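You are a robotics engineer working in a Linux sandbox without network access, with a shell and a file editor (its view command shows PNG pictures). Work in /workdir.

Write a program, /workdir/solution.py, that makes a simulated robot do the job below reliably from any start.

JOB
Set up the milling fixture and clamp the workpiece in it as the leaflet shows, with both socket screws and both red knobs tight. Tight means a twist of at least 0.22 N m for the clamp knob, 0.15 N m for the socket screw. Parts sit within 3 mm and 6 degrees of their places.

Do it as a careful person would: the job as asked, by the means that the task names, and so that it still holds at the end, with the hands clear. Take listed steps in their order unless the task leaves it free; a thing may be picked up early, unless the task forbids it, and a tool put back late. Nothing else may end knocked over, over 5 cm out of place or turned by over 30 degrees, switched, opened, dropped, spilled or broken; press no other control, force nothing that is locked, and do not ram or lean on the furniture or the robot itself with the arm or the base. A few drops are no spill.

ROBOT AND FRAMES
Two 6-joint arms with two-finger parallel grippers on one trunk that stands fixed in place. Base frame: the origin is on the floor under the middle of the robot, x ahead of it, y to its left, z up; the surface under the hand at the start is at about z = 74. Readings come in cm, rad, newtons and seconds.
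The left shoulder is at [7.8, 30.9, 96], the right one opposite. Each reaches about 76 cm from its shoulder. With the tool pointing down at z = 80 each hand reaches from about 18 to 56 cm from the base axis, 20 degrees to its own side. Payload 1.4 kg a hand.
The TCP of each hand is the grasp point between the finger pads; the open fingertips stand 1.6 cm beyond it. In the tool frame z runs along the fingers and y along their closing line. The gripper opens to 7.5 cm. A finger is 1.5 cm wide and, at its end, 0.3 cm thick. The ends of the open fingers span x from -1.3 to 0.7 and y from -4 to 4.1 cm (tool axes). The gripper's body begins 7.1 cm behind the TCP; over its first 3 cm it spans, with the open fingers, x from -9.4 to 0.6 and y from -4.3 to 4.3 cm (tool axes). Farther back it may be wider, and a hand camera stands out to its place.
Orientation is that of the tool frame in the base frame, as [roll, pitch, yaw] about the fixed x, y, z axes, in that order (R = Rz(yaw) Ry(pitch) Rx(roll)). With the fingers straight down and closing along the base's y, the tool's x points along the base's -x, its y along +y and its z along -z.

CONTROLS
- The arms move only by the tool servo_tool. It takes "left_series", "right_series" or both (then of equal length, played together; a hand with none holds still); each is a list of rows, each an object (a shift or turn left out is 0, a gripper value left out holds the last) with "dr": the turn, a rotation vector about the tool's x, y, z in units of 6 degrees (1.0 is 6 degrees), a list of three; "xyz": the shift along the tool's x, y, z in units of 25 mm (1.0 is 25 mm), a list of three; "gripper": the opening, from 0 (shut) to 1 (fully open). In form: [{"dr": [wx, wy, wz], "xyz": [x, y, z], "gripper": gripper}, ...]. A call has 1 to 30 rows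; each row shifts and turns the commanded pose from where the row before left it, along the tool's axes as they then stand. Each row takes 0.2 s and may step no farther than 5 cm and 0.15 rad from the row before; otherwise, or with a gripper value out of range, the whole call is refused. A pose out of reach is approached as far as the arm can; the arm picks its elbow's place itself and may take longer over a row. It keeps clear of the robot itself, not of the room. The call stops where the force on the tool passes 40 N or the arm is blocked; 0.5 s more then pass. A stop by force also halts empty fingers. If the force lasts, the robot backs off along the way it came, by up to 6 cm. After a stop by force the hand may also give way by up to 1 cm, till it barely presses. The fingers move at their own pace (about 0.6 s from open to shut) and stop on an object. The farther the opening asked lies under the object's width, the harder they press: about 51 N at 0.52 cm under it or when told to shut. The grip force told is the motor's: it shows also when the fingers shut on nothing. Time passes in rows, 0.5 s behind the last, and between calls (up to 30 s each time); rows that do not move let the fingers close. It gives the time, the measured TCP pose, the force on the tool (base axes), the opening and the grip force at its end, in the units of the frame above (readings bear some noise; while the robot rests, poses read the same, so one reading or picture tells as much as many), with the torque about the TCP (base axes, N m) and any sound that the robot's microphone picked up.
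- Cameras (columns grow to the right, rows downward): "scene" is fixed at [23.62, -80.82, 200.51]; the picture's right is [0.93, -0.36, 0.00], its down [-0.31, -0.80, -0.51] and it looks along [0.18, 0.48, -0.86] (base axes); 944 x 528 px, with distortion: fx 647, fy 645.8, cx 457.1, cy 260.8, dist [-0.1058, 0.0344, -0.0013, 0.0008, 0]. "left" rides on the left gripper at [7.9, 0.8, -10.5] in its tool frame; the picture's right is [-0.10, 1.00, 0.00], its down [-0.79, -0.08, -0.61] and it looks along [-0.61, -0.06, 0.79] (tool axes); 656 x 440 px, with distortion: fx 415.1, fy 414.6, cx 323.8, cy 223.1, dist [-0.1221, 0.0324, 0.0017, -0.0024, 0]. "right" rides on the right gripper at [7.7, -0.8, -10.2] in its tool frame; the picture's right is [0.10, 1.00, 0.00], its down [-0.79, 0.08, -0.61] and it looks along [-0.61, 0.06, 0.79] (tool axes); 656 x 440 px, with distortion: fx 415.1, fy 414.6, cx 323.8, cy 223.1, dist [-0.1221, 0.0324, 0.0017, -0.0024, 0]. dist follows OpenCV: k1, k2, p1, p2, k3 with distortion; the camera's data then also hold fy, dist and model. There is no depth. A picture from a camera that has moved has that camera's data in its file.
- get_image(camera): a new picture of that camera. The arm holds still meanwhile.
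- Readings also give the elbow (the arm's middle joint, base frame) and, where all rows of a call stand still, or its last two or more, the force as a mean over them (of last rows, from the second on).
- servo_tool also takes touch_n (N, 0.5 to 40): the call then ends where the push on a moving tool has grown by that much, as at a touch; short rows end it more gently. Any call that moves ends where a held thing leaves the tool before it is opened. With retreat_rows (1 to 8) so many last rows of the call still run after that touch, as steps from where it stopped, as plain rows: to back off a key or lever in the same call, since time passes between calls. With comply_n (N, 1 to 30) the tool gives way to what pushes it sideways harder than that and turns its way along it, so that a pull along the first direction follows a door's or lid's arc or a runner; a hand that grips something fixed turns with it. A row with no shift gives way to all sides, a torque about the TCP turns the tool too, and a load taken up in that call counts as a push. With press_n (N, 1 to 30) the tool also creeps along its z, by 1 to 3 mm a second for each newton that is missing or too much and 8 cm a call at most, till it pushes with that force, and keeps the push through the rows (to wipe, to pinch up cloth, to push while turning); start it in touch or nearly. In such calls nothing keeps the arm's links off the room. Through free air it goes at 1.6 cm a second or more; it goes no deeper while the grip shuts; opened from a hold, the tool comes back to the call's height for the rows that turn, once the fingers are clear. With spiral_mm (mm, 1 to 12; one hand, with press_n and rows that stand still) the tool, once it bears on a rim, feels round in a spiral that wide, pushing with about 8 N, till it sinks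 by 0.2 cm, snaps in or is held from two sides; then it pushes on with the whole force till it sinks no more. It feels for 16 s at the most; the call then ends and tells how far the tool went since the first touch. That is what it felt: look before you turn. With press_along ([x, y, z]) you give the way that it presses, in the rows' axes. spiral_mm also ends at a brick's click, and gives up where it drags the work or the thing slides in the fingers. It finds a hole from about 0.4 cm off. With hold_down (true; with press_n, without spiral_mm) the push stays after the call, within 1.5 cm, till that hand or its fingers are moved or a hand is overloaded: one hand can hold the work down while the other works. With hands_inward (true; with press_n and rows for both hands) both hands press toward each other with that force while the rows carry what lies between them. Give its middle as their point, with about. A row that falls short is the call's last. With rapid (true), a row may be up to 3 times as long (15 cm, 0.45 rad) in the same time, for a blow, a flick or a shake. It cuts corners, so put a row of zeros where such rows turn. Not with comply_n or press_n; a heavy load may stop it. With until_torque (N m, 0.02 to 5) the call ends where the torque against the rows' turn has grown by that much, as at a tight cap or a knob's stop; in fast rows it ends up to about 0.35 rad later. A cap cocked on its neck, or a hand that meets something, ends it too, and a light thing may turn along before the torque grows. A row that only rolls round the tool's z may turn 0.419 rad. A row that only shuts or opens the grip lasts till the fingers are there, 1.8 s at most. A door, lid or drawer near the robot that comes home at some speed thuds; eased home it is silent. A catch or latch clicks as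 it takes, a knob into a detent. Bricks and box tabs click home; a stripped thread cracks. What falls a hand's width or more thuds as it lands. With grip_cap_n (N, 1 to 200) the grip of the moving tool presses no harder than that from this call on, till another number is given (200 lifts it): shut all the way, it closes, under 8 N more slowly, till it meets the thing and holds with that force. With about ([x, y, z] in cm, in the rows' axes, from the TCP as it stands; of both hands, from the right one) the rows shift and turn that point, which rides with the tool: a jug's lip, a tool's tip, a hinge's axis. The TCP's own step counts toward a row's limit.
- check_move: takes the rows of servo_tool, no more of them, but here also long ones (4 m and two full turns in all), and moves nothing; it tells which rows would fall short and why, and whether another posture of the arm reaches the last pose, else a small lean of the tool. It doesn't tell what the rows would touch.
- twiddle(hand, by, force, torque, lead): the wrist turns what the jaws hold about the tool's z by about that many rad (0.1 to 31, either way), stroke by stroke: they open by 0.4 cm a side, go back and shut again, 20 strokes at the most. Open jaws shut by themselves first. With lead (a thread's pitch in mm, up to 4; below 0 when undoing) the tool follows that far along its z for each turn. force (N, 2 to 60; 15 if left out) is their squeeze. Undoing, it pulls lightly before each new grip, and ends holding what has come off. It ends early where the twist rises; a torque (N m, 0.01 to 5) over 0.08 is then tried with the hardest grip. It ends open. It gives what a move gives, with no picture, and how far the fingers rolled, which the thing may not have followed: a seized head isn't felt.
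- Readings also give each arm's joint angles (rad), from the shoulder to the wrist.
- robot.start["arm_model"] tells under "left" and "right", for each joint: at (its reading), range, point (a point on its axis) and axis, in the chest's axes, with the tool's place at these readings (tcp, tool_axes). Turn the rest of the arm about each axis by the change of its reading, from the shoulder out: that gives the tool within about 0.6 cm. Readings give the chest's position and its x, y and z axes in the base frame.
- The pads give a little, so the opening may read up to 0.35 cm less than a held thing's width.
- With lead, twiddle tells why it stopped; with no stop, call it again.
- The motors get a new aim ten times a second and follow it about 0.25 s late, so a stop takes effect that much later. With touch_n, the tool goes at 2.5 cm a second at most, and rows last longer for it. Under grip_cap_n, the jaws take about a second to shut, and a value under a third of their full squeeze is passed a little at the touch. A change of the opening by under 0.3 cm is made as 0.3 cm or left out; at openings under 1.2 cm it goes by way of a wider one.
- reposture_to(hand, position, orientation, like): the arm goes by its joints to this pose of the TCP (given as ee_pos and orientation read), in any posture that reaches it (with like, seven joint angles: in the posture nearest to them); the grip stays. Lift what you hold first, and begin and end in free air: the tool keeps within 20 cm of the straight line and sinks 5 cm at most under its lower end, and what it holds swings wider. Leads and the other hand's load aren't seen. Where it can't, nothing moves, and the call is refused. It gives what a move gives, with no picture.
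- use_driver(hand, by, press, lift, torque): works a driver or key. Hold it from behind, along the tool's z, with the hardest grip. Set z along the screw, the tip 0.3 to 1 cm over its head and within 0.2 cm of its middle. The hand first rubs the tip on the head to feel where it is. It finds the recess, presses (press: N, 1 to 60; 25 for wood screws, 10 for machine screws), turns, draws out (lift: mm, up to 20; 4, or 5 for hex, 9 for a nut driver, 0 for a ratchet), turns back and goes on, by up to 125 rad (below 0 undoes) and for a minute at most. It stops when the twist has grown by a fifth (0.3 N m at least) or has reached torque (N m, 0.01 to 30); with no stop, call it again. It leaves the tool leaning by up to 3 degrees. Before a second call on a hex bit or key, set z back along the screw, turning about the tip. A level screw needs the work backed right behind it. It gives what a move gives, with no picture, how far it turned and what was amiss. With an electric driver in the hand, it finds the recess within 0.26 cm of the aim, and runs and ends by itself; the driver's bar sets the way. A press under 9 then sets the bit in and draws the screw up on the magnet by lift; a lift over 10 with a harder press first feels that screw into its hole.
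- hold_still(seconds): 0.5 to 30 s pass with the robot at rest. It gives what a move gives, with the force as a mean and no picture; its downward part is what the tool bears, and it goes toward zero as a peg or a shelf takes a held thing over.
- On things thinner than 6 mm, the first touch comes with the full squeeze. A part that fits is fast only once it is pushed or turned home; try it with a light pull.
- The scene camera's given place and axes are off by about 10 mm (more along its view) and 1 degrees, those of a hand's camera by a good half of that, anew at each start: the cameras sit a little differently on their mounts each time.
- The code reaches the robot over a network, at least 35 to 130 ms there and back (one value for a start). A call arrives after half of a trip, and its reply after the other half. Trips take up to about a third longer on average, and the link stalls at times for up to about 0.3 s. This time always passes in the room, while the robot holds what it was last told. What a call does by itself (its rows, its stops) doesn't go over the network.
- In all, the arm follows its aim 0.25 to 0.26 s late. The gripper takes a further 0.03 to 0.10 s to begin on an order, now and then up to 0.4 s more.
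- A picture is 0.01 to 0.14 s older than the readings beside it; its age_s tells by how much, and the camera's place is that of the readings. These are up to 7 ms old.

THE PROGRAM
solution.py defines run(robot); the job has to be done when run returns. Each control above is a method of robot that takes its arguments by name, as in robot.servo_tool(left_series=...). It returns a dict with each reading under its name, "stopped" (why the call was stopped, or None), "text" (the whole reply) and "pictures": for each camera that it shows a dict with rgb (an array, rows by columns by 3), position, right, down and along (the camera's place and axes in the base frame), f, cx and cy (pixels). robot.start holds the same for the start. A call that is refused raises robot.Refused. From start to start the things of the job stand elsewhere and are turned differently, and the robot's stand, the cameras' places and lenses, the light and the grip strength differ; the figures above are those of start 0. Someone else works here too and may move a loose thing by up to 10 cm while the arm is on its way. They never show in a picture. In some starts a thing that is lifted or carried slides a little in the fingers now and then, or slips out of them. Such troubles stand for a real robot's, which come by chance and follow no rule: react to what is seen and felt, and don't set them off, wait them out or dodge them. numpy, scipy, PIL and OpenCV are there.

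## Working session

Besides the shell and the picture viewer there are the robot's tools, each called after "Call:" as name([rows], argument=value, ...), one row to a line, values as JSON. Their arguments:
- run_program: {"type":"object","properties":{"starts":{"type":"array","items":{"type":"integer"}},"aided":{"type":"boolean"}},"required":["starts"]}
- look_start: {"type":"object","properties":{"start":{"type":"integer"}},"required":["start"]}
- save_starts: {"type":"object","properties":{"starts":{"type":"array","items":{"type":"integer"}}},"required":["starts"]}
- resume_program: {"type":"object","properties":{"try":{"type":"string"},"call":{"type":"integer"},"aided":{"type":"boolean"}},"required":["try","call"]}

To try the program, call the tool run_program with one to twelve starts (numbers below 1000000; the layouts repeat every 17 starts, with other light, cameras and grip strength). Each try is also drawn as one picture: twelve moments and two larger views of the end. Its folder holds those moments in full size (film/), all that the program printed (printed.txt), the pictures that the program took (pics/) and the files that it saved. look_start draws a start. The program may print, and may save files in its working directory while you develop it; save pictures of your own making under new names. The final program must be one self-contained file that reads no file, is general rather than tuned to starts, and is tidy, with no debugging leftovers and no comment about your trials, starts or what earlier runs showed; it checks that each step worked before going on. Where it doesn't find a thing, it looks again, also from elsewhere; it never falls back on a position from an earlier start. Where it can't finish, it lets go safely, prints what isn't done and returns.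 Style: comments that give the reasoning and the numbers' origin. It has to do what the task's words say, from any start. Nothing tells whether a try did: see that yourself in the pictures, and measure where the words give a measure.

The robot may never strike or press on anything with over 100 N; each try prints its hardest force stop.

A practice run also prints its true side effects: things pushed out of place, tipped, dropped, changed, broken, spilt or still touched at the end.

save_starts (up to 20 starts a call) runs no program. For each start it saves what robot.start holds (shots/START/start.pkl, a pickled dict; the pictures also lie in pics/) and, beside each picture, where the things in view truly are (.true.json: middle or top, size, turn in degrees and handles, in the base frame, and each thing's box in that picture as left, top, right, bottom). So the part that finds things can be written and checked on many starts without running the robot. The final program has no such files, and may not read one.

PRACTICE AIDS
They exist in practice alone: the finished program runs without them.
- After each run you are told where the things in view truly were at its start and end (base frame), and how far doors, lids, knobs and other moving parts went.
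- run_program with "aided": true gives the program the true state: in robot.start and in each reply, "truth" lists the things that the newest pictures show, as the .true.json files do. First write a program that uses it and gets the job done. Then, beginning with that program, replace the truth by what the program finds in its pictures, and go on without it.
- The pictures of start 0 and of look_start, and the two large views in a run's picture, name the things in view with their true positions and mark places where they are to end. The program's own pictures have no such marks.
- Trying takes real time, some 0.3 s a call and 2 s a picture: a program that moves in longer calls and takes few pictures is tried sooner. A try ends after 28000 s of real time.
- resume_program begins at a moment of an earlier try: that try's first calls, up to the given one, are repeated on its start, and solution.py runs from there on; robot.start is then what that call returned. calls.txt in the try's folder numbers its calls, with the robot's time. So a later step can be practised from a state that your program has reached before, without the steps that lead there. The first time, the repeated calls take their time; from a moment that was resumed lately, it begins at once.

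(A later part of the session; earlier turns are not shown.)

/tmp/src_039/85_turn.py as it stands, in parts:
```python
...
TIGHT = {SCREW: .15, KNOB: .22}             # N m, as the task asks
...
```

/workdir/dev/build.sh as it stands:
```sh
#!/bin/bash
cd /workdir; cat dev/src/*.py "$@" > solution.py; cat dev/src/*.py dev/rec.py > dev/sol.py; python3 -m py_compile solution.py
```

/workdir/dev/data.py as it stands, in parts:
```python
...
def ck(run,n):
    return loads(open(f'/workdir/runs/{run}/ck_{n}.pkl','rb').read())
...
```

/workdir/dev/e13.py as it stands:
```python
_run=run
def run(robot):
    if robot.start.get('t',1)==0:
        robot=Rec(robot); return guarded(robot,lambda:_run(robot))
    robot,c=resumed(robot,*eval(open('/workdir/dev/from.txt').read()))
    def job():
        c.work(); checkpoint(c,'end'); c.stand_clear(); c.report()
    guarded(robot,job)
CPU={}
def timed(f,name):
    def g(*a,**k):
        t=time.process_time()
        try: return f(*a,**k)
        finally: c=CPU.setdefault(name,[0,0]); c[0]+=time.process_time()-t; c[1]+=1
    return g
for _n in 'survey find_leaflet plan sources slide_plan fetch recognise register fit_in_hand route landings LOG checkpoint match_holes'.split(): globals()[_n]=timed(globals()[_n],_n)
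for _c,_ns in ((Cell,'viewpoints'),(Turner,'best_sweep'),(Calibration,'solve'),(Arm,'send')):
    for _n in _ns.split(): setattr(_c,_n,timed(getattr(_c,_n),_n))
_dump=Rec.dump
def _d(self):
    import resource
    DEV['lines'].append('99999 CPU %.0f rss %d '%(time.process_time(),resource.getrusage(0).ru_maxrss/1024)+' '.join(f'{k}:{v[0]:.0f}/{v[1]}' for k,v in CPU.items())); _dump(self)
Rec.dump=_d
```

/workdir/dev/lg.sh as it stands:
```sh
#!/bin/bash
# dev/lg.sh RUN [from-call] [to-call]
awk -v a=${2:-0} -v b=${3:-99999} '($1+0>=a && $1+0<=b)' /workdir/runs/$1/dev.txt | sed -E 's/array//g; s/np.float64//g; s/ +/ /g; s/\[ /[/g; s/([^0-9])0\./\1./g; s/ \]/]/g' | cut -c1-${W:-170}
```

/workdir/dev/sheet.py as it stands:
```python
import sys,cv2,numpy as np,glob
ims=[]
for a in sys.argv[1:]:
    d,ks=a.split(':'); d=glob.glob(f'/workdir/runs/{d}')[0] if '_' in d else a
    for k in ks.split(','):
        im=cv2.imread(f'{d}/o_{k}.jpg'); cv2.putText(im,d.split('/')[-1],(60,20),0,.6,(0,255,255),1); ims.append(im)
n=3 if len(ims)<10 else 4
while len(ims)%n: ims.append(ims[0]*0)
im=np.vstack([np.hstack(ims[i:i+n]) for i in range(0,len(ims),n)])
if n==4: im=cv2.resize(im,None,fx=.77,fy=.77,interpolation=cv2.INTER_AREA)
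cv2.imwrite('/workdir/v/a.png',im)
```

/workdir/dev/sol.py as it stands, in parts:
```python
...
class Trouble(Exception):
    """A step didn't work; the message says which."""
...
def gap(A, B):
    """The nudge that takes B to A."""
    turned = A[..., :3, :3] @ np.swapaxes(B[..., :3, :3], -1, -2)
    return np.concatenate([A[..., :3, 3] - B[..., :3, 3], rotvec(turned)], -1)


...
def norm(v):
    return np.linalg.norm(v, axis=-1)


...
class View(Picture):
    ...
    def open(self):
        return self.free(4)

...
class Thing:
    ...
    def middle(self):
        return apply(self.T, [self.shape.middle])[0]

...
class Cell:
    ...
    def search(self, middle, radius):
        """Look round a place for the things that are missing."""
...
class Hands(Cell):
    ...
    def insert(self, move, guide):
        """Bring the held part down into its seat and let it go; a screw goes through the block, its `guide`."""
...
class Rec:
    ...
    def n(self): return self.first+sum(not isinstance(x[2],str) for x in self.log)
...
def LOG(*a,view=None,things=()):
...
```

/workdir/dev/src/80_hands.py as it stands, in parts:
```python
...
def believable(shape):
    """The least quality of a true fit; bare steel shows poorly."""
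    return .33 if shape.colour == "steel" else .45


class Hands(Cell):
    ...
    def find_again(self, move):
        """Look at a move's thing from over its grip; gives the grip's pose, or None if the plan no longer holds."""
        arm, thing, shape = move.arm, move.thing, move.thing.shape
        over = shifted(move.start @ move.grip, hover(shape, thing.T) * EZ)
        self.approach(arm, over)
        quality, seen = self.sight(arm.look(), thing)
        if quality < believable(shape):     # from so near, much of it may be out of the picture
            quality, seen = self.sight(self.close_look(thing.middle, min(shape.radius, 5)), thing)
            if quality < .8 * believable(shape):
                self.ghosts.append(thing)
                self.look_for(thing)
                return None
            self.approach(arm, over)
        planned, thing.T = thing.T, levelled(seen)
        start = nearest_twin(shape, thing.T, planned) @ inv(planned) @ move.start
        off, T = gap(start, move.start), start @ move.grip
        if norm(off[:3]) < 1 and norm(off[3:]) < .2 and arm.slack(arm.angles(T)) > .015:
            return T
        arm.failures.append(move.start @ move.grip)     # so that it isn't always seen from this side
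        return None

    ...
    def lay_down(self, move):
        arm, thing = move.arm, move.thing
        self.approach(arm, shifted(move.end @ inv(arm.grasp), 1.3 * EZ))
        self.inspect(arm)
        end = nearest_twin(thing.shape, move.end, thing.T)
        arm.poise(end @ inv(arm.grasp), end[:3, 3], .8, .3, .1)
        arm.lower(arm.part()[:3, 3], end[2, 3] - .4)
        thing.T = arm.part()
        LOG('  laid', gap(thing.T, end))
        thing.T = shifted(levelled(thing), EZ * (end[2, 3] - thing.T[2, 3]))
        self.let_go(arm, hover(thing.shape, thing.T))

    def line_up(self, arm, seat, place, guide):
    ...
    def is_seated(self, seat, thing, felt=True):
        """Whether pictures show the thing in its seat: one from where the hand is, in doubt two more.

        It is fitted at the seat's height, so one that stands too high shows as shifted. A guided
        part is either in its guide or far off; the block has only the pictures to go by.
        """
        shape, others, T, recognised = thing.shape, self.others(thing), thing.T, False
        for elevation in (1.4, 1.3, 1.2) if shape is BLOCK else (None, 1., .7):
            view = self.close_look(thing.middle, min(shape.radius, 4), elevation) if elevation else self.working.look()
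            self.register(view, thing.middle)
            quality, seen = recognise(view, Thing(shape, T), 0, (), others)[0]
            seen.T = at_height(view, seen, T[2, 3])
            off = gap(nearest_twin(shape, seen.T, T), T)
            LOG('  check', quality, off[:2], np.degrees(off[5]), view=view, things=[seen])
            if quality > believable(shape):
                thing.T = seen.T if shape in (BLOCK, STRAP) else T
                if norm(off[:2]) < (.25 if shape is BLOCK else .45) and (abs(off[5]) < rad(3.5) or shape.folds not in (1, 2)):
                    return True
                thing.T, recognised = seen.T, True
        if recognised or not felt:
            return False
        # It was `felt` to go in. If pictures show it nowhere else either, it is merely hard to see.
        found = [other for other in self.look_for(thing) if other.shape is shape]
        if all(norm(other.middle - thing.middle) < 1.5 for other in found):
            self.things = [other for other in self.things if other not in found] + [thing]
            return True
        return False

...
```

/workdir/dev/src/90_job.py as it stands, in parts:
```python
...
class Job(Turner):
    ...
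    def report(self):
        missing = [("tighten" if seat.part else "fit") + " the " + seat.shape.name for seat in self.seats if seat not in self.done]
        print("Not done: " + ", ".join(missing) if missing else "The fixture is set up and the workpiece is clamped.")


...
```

```bash
cd /workdir; for s in 14 31 48 65; do echo == $s; W=150 dev/lg.sh 040_start$s | grep -v "survey.*post\|poise\|probe" | cut -c1-150 | head -30; done
```

```text
== 14
 138 225 == ck 138 far
 145 276 sight shoulder pin right snatch 4.7 lean 60 q [.66 .66 .33] off [.06 .06 .01] ERR[.02 .02 .06] y-116 t0 #1
 149 283 grip miss [.32 .08 -.07] opening 1.46
 155 294 hand .59 [.3 .07 2.55] reg 0 .00 [. . .] at ERR[.08 .03 .1] y-96 t4 #2
 157 298 laid [.09 -.1 .17 . -. -.01]
 166 314 sight shoulder pin right cost 2.8 r0 lean 24 q [.63 .63 .41] off [.02 -.01 .06] ERR[.01 .09 .11] y-97 t0 #3
 171 323 grip miss [-.01 .05 .08] opening 1.44
 176 331 hand .75 [-.02 -.07 .97] reg 310 .69 [.01 -. -.03] at [-.19 -.06 1.19] ERR[.06 -.03 .04] y-111 t1 #4
 182 342 down [.02 .02 .08] [-.8 -.9 5.9]
 184 344 hand .72 [.17 -.14 -.08] reg 0 .00 [.01 -. -.03] at ERR[-.19 -.04 .08] y-110 t1 #5
 191 352 check .68 [-.03 .01] .00 ERR[-.03 .01 .05] y-110 t0 #6
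 191 352 == ck 191 end
== 31
 135 214 == ck 135 far
 143 264 sight shoulder pin right snatch 4.5 lean 60 q [.69 .69 .29] off [.14 .07 -.03] ERR[.08 .04 .02] y-116 t0 #1
 150 276 grip miss [.22 .16 .09] opening 1.46
 155 286 hand .63 [.29 .14 3.5] reg 0 .00 [. . .] at ERR[.1 .08 .05] y-111 t5 #2
 166 300 laid [1.04 .63 1.7 .07 -.05 .02]
 176 319 sight shoulder pin right cost 2.8 r0 lean 30 q [.5 .32 .27] off [1.09 -1.22 .24] ERR[1.23 -1.11 -1.41] y-108 t0 #3
 181 331 sight shoulder pin right cost 2.8 r0 lean 30 q [.42 .21 .11] off [-.73 2.8 -.03] ERR[.5 1.69 -1.44] y-108 t0 #4
 184 336 sight shoulder pin right cost 2.8 r0 lean 7 q [.49 .31 .28] off [-1.45 1.49 -.02] ERR[-.21 .38 -1.44] y-108 t0 #5
 191 352 sight shoulder pin right cost 2.8 r0 lean 30 q [.42 .32 .28] off [2.31 -.74 -.23] ERR[2.1 -.37 -1.67] y-108 t0 #6
 194 359 sight shoulder pin right cost 2.8 r0 lean 15 q [.38 .34 .3] off [-.12 -.45 -.2] ERR[-.33 -.08 -1.64] y-108 t0 #7
 205 378 grip miss [-.23 .04 -.11] opening 1.48
 211 387 hand .20 [.67 .34 .67] reg 315 .72 [-.04 -.02 -.05] at [-.24 -.23 1.13] ERR[-.33 -.13 -1.72] y-81 t1 #8
 217 393 hand .25 [.19 .22 -.68] reg 309 .70 [-.06 -.02 -.02] at [.53 .18 1.38] ERR[-.32 -.05 -1.77] y-81 t2 #9
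 222 401 down [-.39 -.16 -.44] [.3 .4 .6]
 224 403 hand .50 [.5 .18 2.72] reg 0 .00 [-.06 -.02 -.02] at ERR[-.66 -.11 -2.13] y-81 t2 #10
 227 407 hand .27 [.03 .05 -.34] reg 326 .76 [-.07 -.03 -.01] at [-1.1 -.44 .94] ERR[-.65 -.2 -2.12] y-80 t2 #11
 236 417 hand .23 [-.13 -.09 .34] reg 314 .72 [-.05 -.01 -.01] at [.51 .24 1.14] ERR[-.43 -.08 -2.21] y-80 t4 #12
 249 434 down [-.27 -.03 -.36] [.1 .2 1.]
 251 436 hand .35 [-.16 -.04 -.59] reg 0 .00 [-.05 -.01 -.01] at ERR[-.47 -.08 -2.15] y-80 t2 #13
 257 443 check .13 [-.19 -.07] .00 ERR[6.91 -4.07 1.95] y0 t90 #14
 260 447 check .40 [-.84 .05] .00 ERR[6.26 -3.95 1.95] y0 t90 #15
 264 452 check .13 [. .] .00 ERR[7.1 -4. 1.95] y0 t90 #16
 280 476 survey 
 280 476 == ck 280 end
== 48
 133 200 == ck 133 far
 140 250 sight shoulder pin right snatch 4.6 lean 60 q [.71 .71 .26] off [.13 .04 .05] ERR[.11 -. .1] y-116 t0 #1
 144 258 grip miss [.01 -.02 .04] opening 1.45
 150 268 hand .60 [.33 -.04 2.35] reg 0 .00 [. . .] at ERR[.21 -. .1] y-92 t4 #2
 152 272 laid [-.2 .04 .14 . .01 .]
 161 287 sight shoulder pin right cost 2.8 r0 lean 24 q [.67 .66 .41] off [-.06 . .14] ERR[.05 .04 .09] y-92 t0 #3
 165 295 grip miss [.14 -. .04] opening 1.45
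 170 302 hand .71 [-.06 .02 -.38] reg 326 .73 [-.06 .01 -.1] at [-.09 -.03 1.15] ERR[. -.03 -.] y-107 t0 #4
 180 318 down [. -.01 .07] [-1.2 -1.4 6.3]
 182 319 hand .73 [-.04 .07 .73] reg 0 .00 [-.06 .01 -.1] at ERR[.13 .08 -.04] y-107 t1 #5
 189 326 check .75 [-.02 .01] .00 ERR[-.02 .01 .05] y-107 t0 #6
 189 326 == ck 189 end
== 65
 132 209 == ck 132 far
 139 259 sight shoulder pin right snatch 4.6 lean 59 q [.64 .64 .28] off [.12 -.04 .07] ERR[.01 .03 .12] y-116 t0 #1
 144 268 grip miss [.07 .11 -.03] opening 1.44
 150 278 hand .54 [.29 . 2.76] reg 0 .00 [. . .] at ERR[.1 -.02 .15] y-96 t4 #2
 152 282 laid [.08 .13 .14 . . .]
 161 298 sight shoulder pin right cost 2.8 r0 lean 24 q [.64 .64 .39] off [-.12 -.04 .13] ERR[-.04 -. .08] y-96 t0 #3
 165 305 grip miss [-. -.06 -.04] opening 1.45
 170 313 hand .69 [-.03 .08 .75] reg 309 .70 [-.02 . -.1] at [-.02 -.05 1.16] ERR[-. .05 .11] y-112 t0 #4
 183 332 down [-.03 -.04 .05] [-1. -1. 5.3]
 185 334 hand .65 [-.07 .1 -.23] reg 0 .00 [-.02 . -.1] at ERR[.13 .02 -.07] y-112 t0 #5
 192 341 check .62 [-.03 .01] .00 ERR[-.03 .01 .05] y-112 t0 #6
 192 341 == ck 192 end
```

```bash
cd /workdir; head -3 runs/040_start31/dev.txt | cut -c1-400; python3 dev/sheet.py 040_start31:2,3,5,7,8,15; python3 - <<'E'
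import sys; sys.path.insert(0,'dev')
from data import *
c=ck('040_start31',135)
print([(x.shape.name[-6:],x.middle.round(1).tolist()) for x in c.things])
E
```

```text
 135    214 survey  knob:0.80  knob:0.79 asher:0.76  post:0.73 block:0.68 utton:0.67 clamp:0.67  post:0.67 block:0.66 screw:0.66 block:0.65 utton:0.63 piece:0.62 screw:0.61 clamp:0.59 x key:0.59 r pin:0.57 r pin:0.53 block:0.50  ball:0.41[15.3  1.1]
 135    214 == ck 135 far
 143    264 sight shoulder pin right snatch 4.5 lean 60 q [0.69 0.69 0.29] off [ 0.14  0.07 -0.03] ERR[0.08 0.04 0.02] y-116 t0 #1
[('plate', [2.0, 0.0, -1.0]), ('stud', [0.0, 7.8, 3.0]), ('stud', [0.0, -7.8, 3.0]), ('eaflet', [35.0, 11.3, 11.5]), (' block', [-6.9, 29.8, -1.0]), (' block', [13.0, -25.8, -0.5]), ('ex key', [11.7, -31.0, 3.5]), ('p knob', [2.8, -38.1, -0.8]), ('p knob', [-5.8, -39.8, -0.8]), ('l post', [-9.4, -1.5, 0.1]), ('l post', [14.6, 33.1, 0.1]), (' block', [19.8, -36.3, -1.2]), ('er pin', [20.4, 7.0, -0.1]), ('er pin', [-15.2, 14.8, -0.1]), ('washer', [-14.1, -5.8, -1.6]), (' clamp', [2.3, -48.6, -1.4]), (' clamp', [-9.0, -24.9, -1.4]), ('button', [3.7, 29.5, -0.8]), ('button', [-11.0, 13.3, -0.8]), (' screw', [-1.1, -27.4, -1.4]), (' screw', [-9.5, -34.5, -1.4]), ('kpiece', [6.8, 23.2, -1.1]), ('g ball', [15.3, 1.1, 0.1])]
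```

View /workdir/v/a.png

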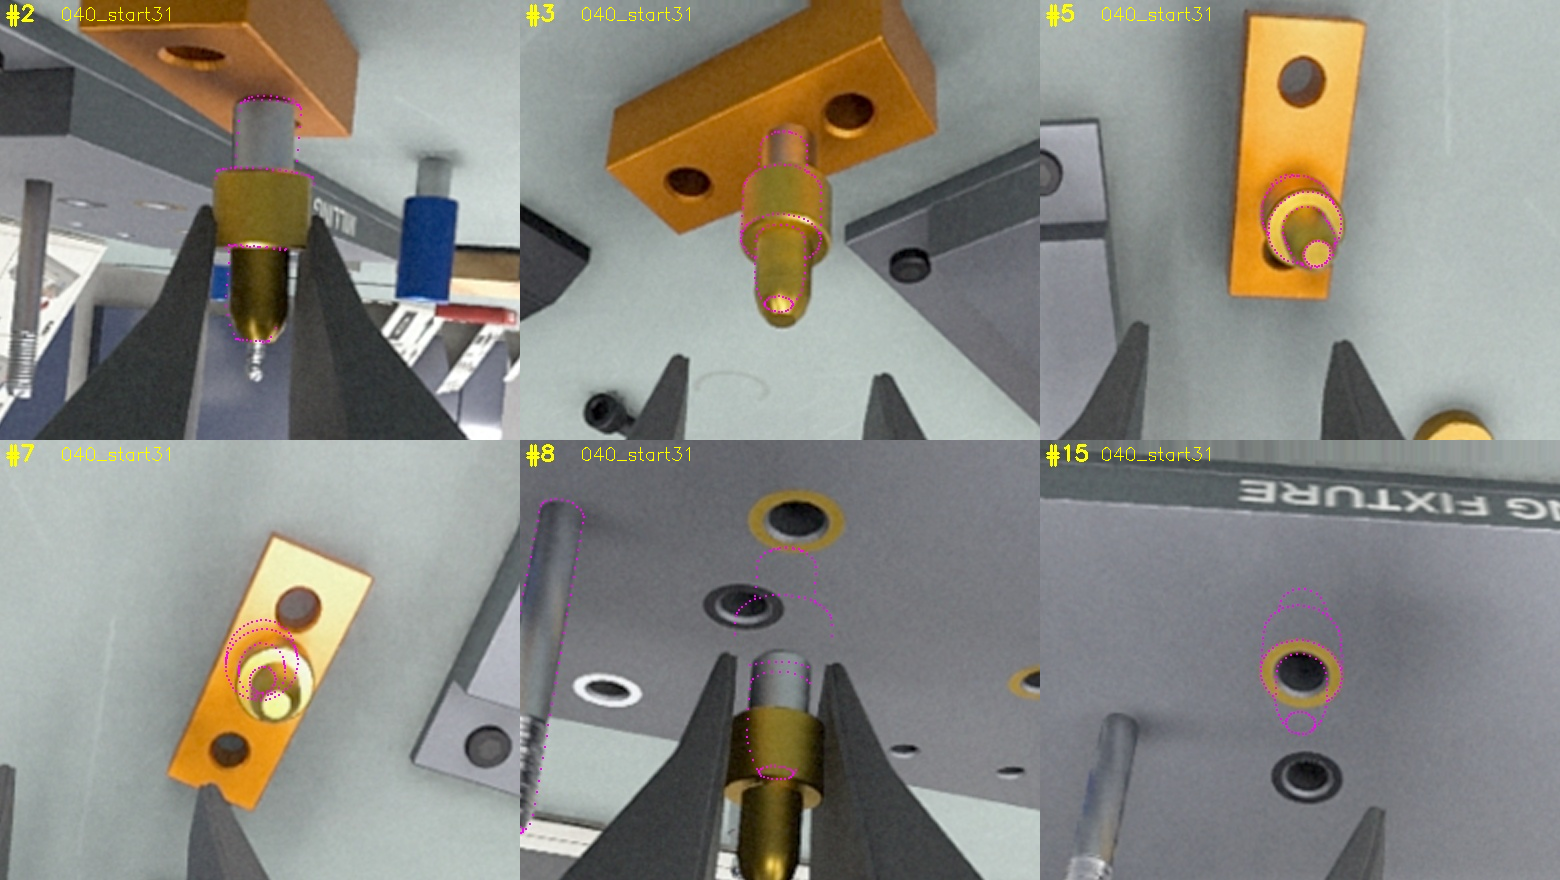

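```bash
cd /workdir; cat > dev/t41.py <<'E'
import glob,re,numpy as np,collections
for f in sorted(glob.glob('runs/03[6-9]_*/dev.txt')+glob.glob('runs/040_*/dev.txt')):
    L=open(f).read().split('\n')
    l=[x for x in L if 'survey' in x]
    if l:
        sc=re.findall(r'(.{5}):(\d\.\d\d)',l[0]); n=collections.Counter(a for a,b in sc)
        exp={' knob':2,'asher':2,' post':2,'block':3,'utton':2,'clamp':2,'screw':2,'piece':1,'x key':1,'r pin':2,' ball':1}
        d={k:n[k]-v for k,v in exp.items() if n[k]!=v}; low=[(a,b) for a,b in sc if float(b)<.53 and a not in(' ball',)]
        if d or low: print(f[5:-8],d,low)
sh=collections.defaultdict(list); ch=collections.defaultdict(list)
for f in glob.glob('runs/03[6-9]_*/dev.txt'):
    name=None
    for l in open(f):
        m=re.search(r'sight (.*?) (left|right)',l)
        if m: name=m[1]
        m=re.search(r' hand ([\d.]+) .*?(ERR\[(.*?)\])',l)
        if m: sh[name].append((float(m[1]),np.linalg.norm([float(x) for x in m[3].split()])))
        m=re.search(r' check (-?[\d.]+) .*?(ERR\[(.*?)\])',l)
        if m: ch[name].append((float(m[1]),np.linalg.norm([float(x) for x in m[3].split()])))
for k,v in sh.items():
    v=np.array(v); lo=(v[:,0]>0)&(v[:,0]<.4); c=np.array(ch[k]); g=c[c[:,1]<.5,0]
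    print(k,len(v),'low',lo.sum(),'errs',np.sort(v[lo,1]).round(1)[::max(1,lo.sum()//8)],'| check n',len(g),np.percentile(g,[0,10,50]).round(2))
E
python3 dev/t41.py
```

```text
036_start37 {} [('r pin', '0.52'), ('block', '0.49'), ('utton', '0.45')]
037_start34 {' post': 1, 'utton': 1, 'r pin': 1} [('r pin', '0.46')]
037_start36 {'r pin': 1} [('r pin', '0.41')]
037_start38 {} [('r pin', '0.50')]
037_start45 {} [('r pin', '0.52')]
037_start46 {'block': 1} [('block', '0.52'), ('r pin', '0.51'), ('piece', '0.49'), ('utton', '0.49'), ('r pin', '0.49')]
038_start37 {} [('x key', '0.52'), ('block', '0.48'), ('utton', '0.47')]
038_start38 {} [('r pin', '0.50')]
038_start43 {'clamp': 1, 'r pin': 1} [('clamp', '0.51'), ('r pin', '0.40')]
039_start47 {} [('r pin', '0.50')]
039_start49 {'clamp': 1} []
039_start50 {} [('r pin', '0.52'), ('r pin', '0.50')]
039_start51 {'utton': 1} [('utton', '0.46')]
039_start52 {} [('utton', '0.51'), ('screw', '0.51'), ('piece', '0.49'), ('r pin', '0.49')]
039_start54 {} [('block', '0.52'), ('utton', '0.45')]
040_start14 {} [('r pin', '0.51')]
040_start31 {'asher': -1, 'block': 1} [('block', '0.50')]
040_start48 {'clamp': 1} [('clamp', '0.40')]
setting block 212 low 2 errs [ 2.8 12.1] | check n 52 [0.84 0.85 0.89]
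socket screw 587 low 18 errs [0.1 0.1 0.2 0.2 0.2 0.3 0.4 0.5 1.1] | check n 74 [0.49 0.58 0.65]
shoulder pin 59 low 0 errs [] | check n 27 [0.58 0.63 0.73]
rest button 71 low 5 errs [0.1 0.1 0.2 0.2 0.3] | check n 26 [0.44 0.57 0.64]
tooling ball 36 low 0 errs [] | check n 16 [0.1  0.13 0.53]
heel post 62 low 0 errs [] | check n 22 [0.71 0.79 0.83]
workpiece 25 low 0 errs [] | check n 10 [0.56 0.61 0.71]
strap clamp 58 low 0 errs [] | check n 20 [0.59 0.6  0.67]
washer 45 low 0 errs [] | check n 20 [0.58 0.63 0.66]
clamp knob 43 low 0 errs [] | check n 20 [0.7  0.77 0.8 ]
```

```bash
cd /workdir; cat runs/03[6-9]_*/dev.txt | grep " laid" | sed 's/.*\[//; s/\]//' | awk '{print $3}' | sort -g | awk '{a[NR]=$1} END{print NR, a[1],a[2],a[int(NR/2)],a[NR-4],a[NR-3],a[NR-2],a[NR-1],a[NR]}'
python3 - <<'E'
import sys; sys.path.insert(0,'dev'); from ed import *
sub('80_hands.py',"quality < .8 * believable(shape)","quality < believable(shape)",
"""        LOG('  laid', gap(thing.T, end))
""","""        LOG('  laid', gap(thing.T, end))
        if thing.T[2, 3] > end[2, 3] + 1:
            raise Trouble("something unseen lies where the part was to go")
""",
"        if recognised or not felt:\n","        if recognised or not felt or shape.colour not in (\"steel\", \"black\"):\n")
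sub('90_job.py','''        missing = [("tighten" if seat.part else "fit") + " the " + seat.shape.name for seat in self.seats if seat not in self.done]
''','''        missing = [("tighten" if seat.part else "fit") + " the " + seat.shape.name for seat in self.seats
                   if seat not in self.done and (not seat.part or seat.shape in TIGHT)]
''')
E
grep -n "^STRAP" -A4 dev/src/40_shapes.py; cat dev/src/85_turn.py
```

```text
137 -0.25 -0.11 0.11 0.84 0.86 0.9 0.94 1.39
215:STRAP = Shape("strap clamp", [Piece("black", np.vstack([corners((-4.1, 3.5), (-1.2, 1.2), (0, .6)),     # nose at +x
216-                                                        corners((-4.1, 2.3), (-1.2, 1.2), [1.2])]))],
217-              [(0, 0, .53)])
218-FLAT = (WASHER, BLOCK, WORKPIECE, STRAP)
219-PEGS = (BUTTON, POST, PIN, BALL)
# --------------------------------------------------------------------------- screwing down

PITCH = .125                                # M8
TURNS = {SCREW: 4, KNOB: 5.8}               # from the thread's start till the part bears
TIGHT = {SCREW: .15, KNOB: .22}             # N m, as the task asks
RUNNING = .06                               # N m that the wrist's own friction shows while it rolls
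WIDEST = {SCREW: 1.3, KNOB: 3.6}
HEADINGS = rad(np.arange(180, -180, -6))    # clockwise, seen from above


def turning_grip(place, lean):
    """A tool pose on the upright axis through a place, with the lowest finger corner at its height."""
    R = attitude(0, lean)
    T = pose(place - R @ [np.clip(lean * .7, -.3, .3), 0, 1.2], R)
    return shifted(T, EZ * (place[2] - apply(T, [[.7 if lean >= 0 else -.7, 0, 1.6]])[0, 2]))


def swept(place, tool, angles):
    """A tool pose turned about the upright axis through a place."""
    return np.array([about(place, R) for R in turn(2, angles)]) @ tool


def longest_run(good):
    """The first and last heading of the longest stretch over which `good` holds; it is circular."""
    first = good.argmin()
    runs = [list(run) for ok, run in itertools.groupby(range(first, first + len(good)), lambda k: good[k % len(good)]) if ok]
    return HEADINGS[0] + (HEADINGS[1] - HEADINGS[0]) * np.array(max(runs, key=len, default=[0]))[[0, -1]]


class Turner(Hands):
    """Turns screws and knobs in strokes. The hand may lean: it swings round their axis as a whole."""

    def sweep(self, arm, seat, tool, drop=0.):
        """The headings between which the hand can swing round a seat's part, there and `drop` cm lower."""
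        balls = hand_balls(WIDEST[seat.shape] + TAKE_GAPE, WIDEST[seat.shape] - .4 * (seat.shape is KNOB))
        tools = swept(seat.T[:3, 3], tool, HEADINGS)
        good = np.min([arm.slack(arm.angles(shifted(tools, z * EZ))) for z in (1.5, -drop)], 0) > .08
        if good.any():
            good[good] = cramp(arm, shifted(tools[good], -drop * EZ), balls, self.obstacles(arm, [seat.part])) < 2.5
        return longest_run(good)

    def best_sweep(self, seat, z, drop):
        """The arm, its first pose and the angle of the longest stroke, with the fingertips at the height z."""
        options = []
        for arm, lean in itertools.product(self.arms, rad(np.arange(-24, 43, 6))):
            tool = turning_grip(level(seat.T[:2, 3], z), lean)
            first, last = self.sweep(arm, seat, tool, drop)
            options.append(((first - last) * (1 - .4 * abs(lean - .1)) * (1 + .1 * (arm is self.working)),
                            arm, swept(seat.T[:3, 3], tool, [first])[0], first - last))
        _, arm, tool, angle = max(options, key=lambda option: option[0])
        if angle < .3:
            raise Trouble(f"there is no room to turn the {seat.shape.name}")
        return arm, tool, angle

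    def stroke(self, arm, seat, angle, press=0.):
        """Swing the hand clockwise round a seat, its aim `press` cm too low; gives the twists felt (N m).

        The robot's own stop on torque is misled by the arm's friction, so the twist is read
        between short pieces. It grows by 0.75 N m a radian once the part bears. Fingers slip
        on a screw's head at about 0.3 N m; a knob is left when it has 1.5 times what is asked.
        """
        place, tool, arm.goal = seat.T[:3, 3], shifted(arm.tool(), -press * EZ), arm.q
        done, twists = 0, [0]
        while done < angle - .05 and not (seat.shape is KNOB and twists[-1] > 1.5 * TIGHT[KNOB]):
            piece = min(angle - done, 2 if seat.turns < TURNS[seat.shape] - 1 else .4 if seat.shape is KNOB else .8)
            if arm.follow(arm.angles(swept(place, tool, -done - np.linspace(0, piece, int(piece / .115) + 2)[1:]))):
                break
            done += piece
            seat.turns += seat.caught * piece / (2 * np.pi)
            twists.append(arm.torque[2] + np.cross(arm.tool()[:3, 3] - place, arm.force)[2] / 100 - RUNNING)
        return twists

    def catch(self, arm, seat, angle):
        """Turn the part in the hand a little, pressing it; a light pull then tells whether the thread has it."""
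        start = arm.tool()
        self.stroke(arm, seat, angle, 1.5)
        before = arm.tool()
        arm.slide(shifted(before, .7 * EZ), learn=False)
        caught = arm.tool()[2, 3] < min(before[2, 3] + .25, start[2, 3] + .6)
        LOG('  pull', before[2, 3] - start[2, 3], arm.tool()[2, 3] - before[2, 3], arm.force, caught)
        arm.slide(shifted(before, -.1 * EZ), learn=False)
        if not caught:
            arm.lower(arm.tool()[:3, 3], start[2, 3] - .4)
        return caught

    def screw_in(self, seat):
        """Turn a seat's screw or knob till its thread has caught, and on till it is tight."""
        shape, place = seat.shape, seat.T[:3, 3]
        # The fingertips follow the knob's rim down; at a screw they stay just over the block.
        z, drop = (seat.start + 1, seat.start - place[2]) if shape is KNOB else (BLOCK.height + .2, 0)
        arm, first, angle = self.best_sweep(seat, z, drop)
        LOG('sweep', shape.name, arm.side, f'{np.degrees(angle):.0f} lean {np.degrees(np.arccos(-first[2,2])):.0f}')
        arm.grip(WIDEST[shape] + TAKE_GAPE)
        self.approach(arm, shifted(first, 2 * EZ))
        self.register(arm.look(), place + z * EZ)
        twists, misses = [0, 0], 0
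        while True:
            tool = shifted(first, -min(seat.turns * PITCH, drop) * EZ)
            self.reach_down(arm, tool)
            held = -.7 < arm.grip(0) - WIDEST[shape] < .2
            swung = lambda: wrap(-gap(arm.tool(), tool)[5] - 2.5) + 2.5
            if held and not seat.caught:
                seat.caught = self.catch(arm, seat, min(angle, .8))
            if held and seat.caught:
                twists += (own := self.stroke(arm, seat, angle - swung()))
                LOG(f'  stroke {seat.turns:.1f} o {arm.opening:.2f}', np.array(own[1:]))
            misses += not (held and seat.caught and arm.opening > .5)
            twist = sorted(twists)[-1 if shape is KNOB else -2]     # slipping fingers give a rougher reading
            finished = twist > (1.5 if shape is KNOB else 1.3) * TIGHT[shape]
            arm.step(np.zeros(6))
            if not seat.caught:
                arm.grip(WIDEST[shape] + .3)
            arm.grip(WIDEST[shape] + TAKE_GAPE)
            if finished or misses > 7 or seat.turns > 2 * TURNS[shape]:
                break
            self.rise(arm, .9)
            arm.follow(arm.angles(swept(place, shifted(tool, .9 * EZ), np.linspace(-swung(), 0, int(abs(swung()) / .125) + 2))))
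            if not held:
                self.register(arm.look(), place + z * EZ)
        self.rise(arm, 3)
        if not seat.caught or twist < TIGHT[shape]:
            raise Trouble(f"the {shape.name} " + ("isn't tight" if seat.caught else "doesn't catch its thread"))
        seat.part.T = seat.T
```

```bash
cd /workdir; python3 - <<'E'
import sys; sys.path.insert(0,'dev'); from ed import *
sub('80_hands.py',"""        if thing.T[2, 3] > end[2, 3] + 1:
            raise Trouble("something unseen lies where the part was to go")
""","")
E
dev/build.sh dev/rec.py dev/e13.py; python3 -m pyflakes solution.py 2>/dev/null | head
```

```text
(no output)
```

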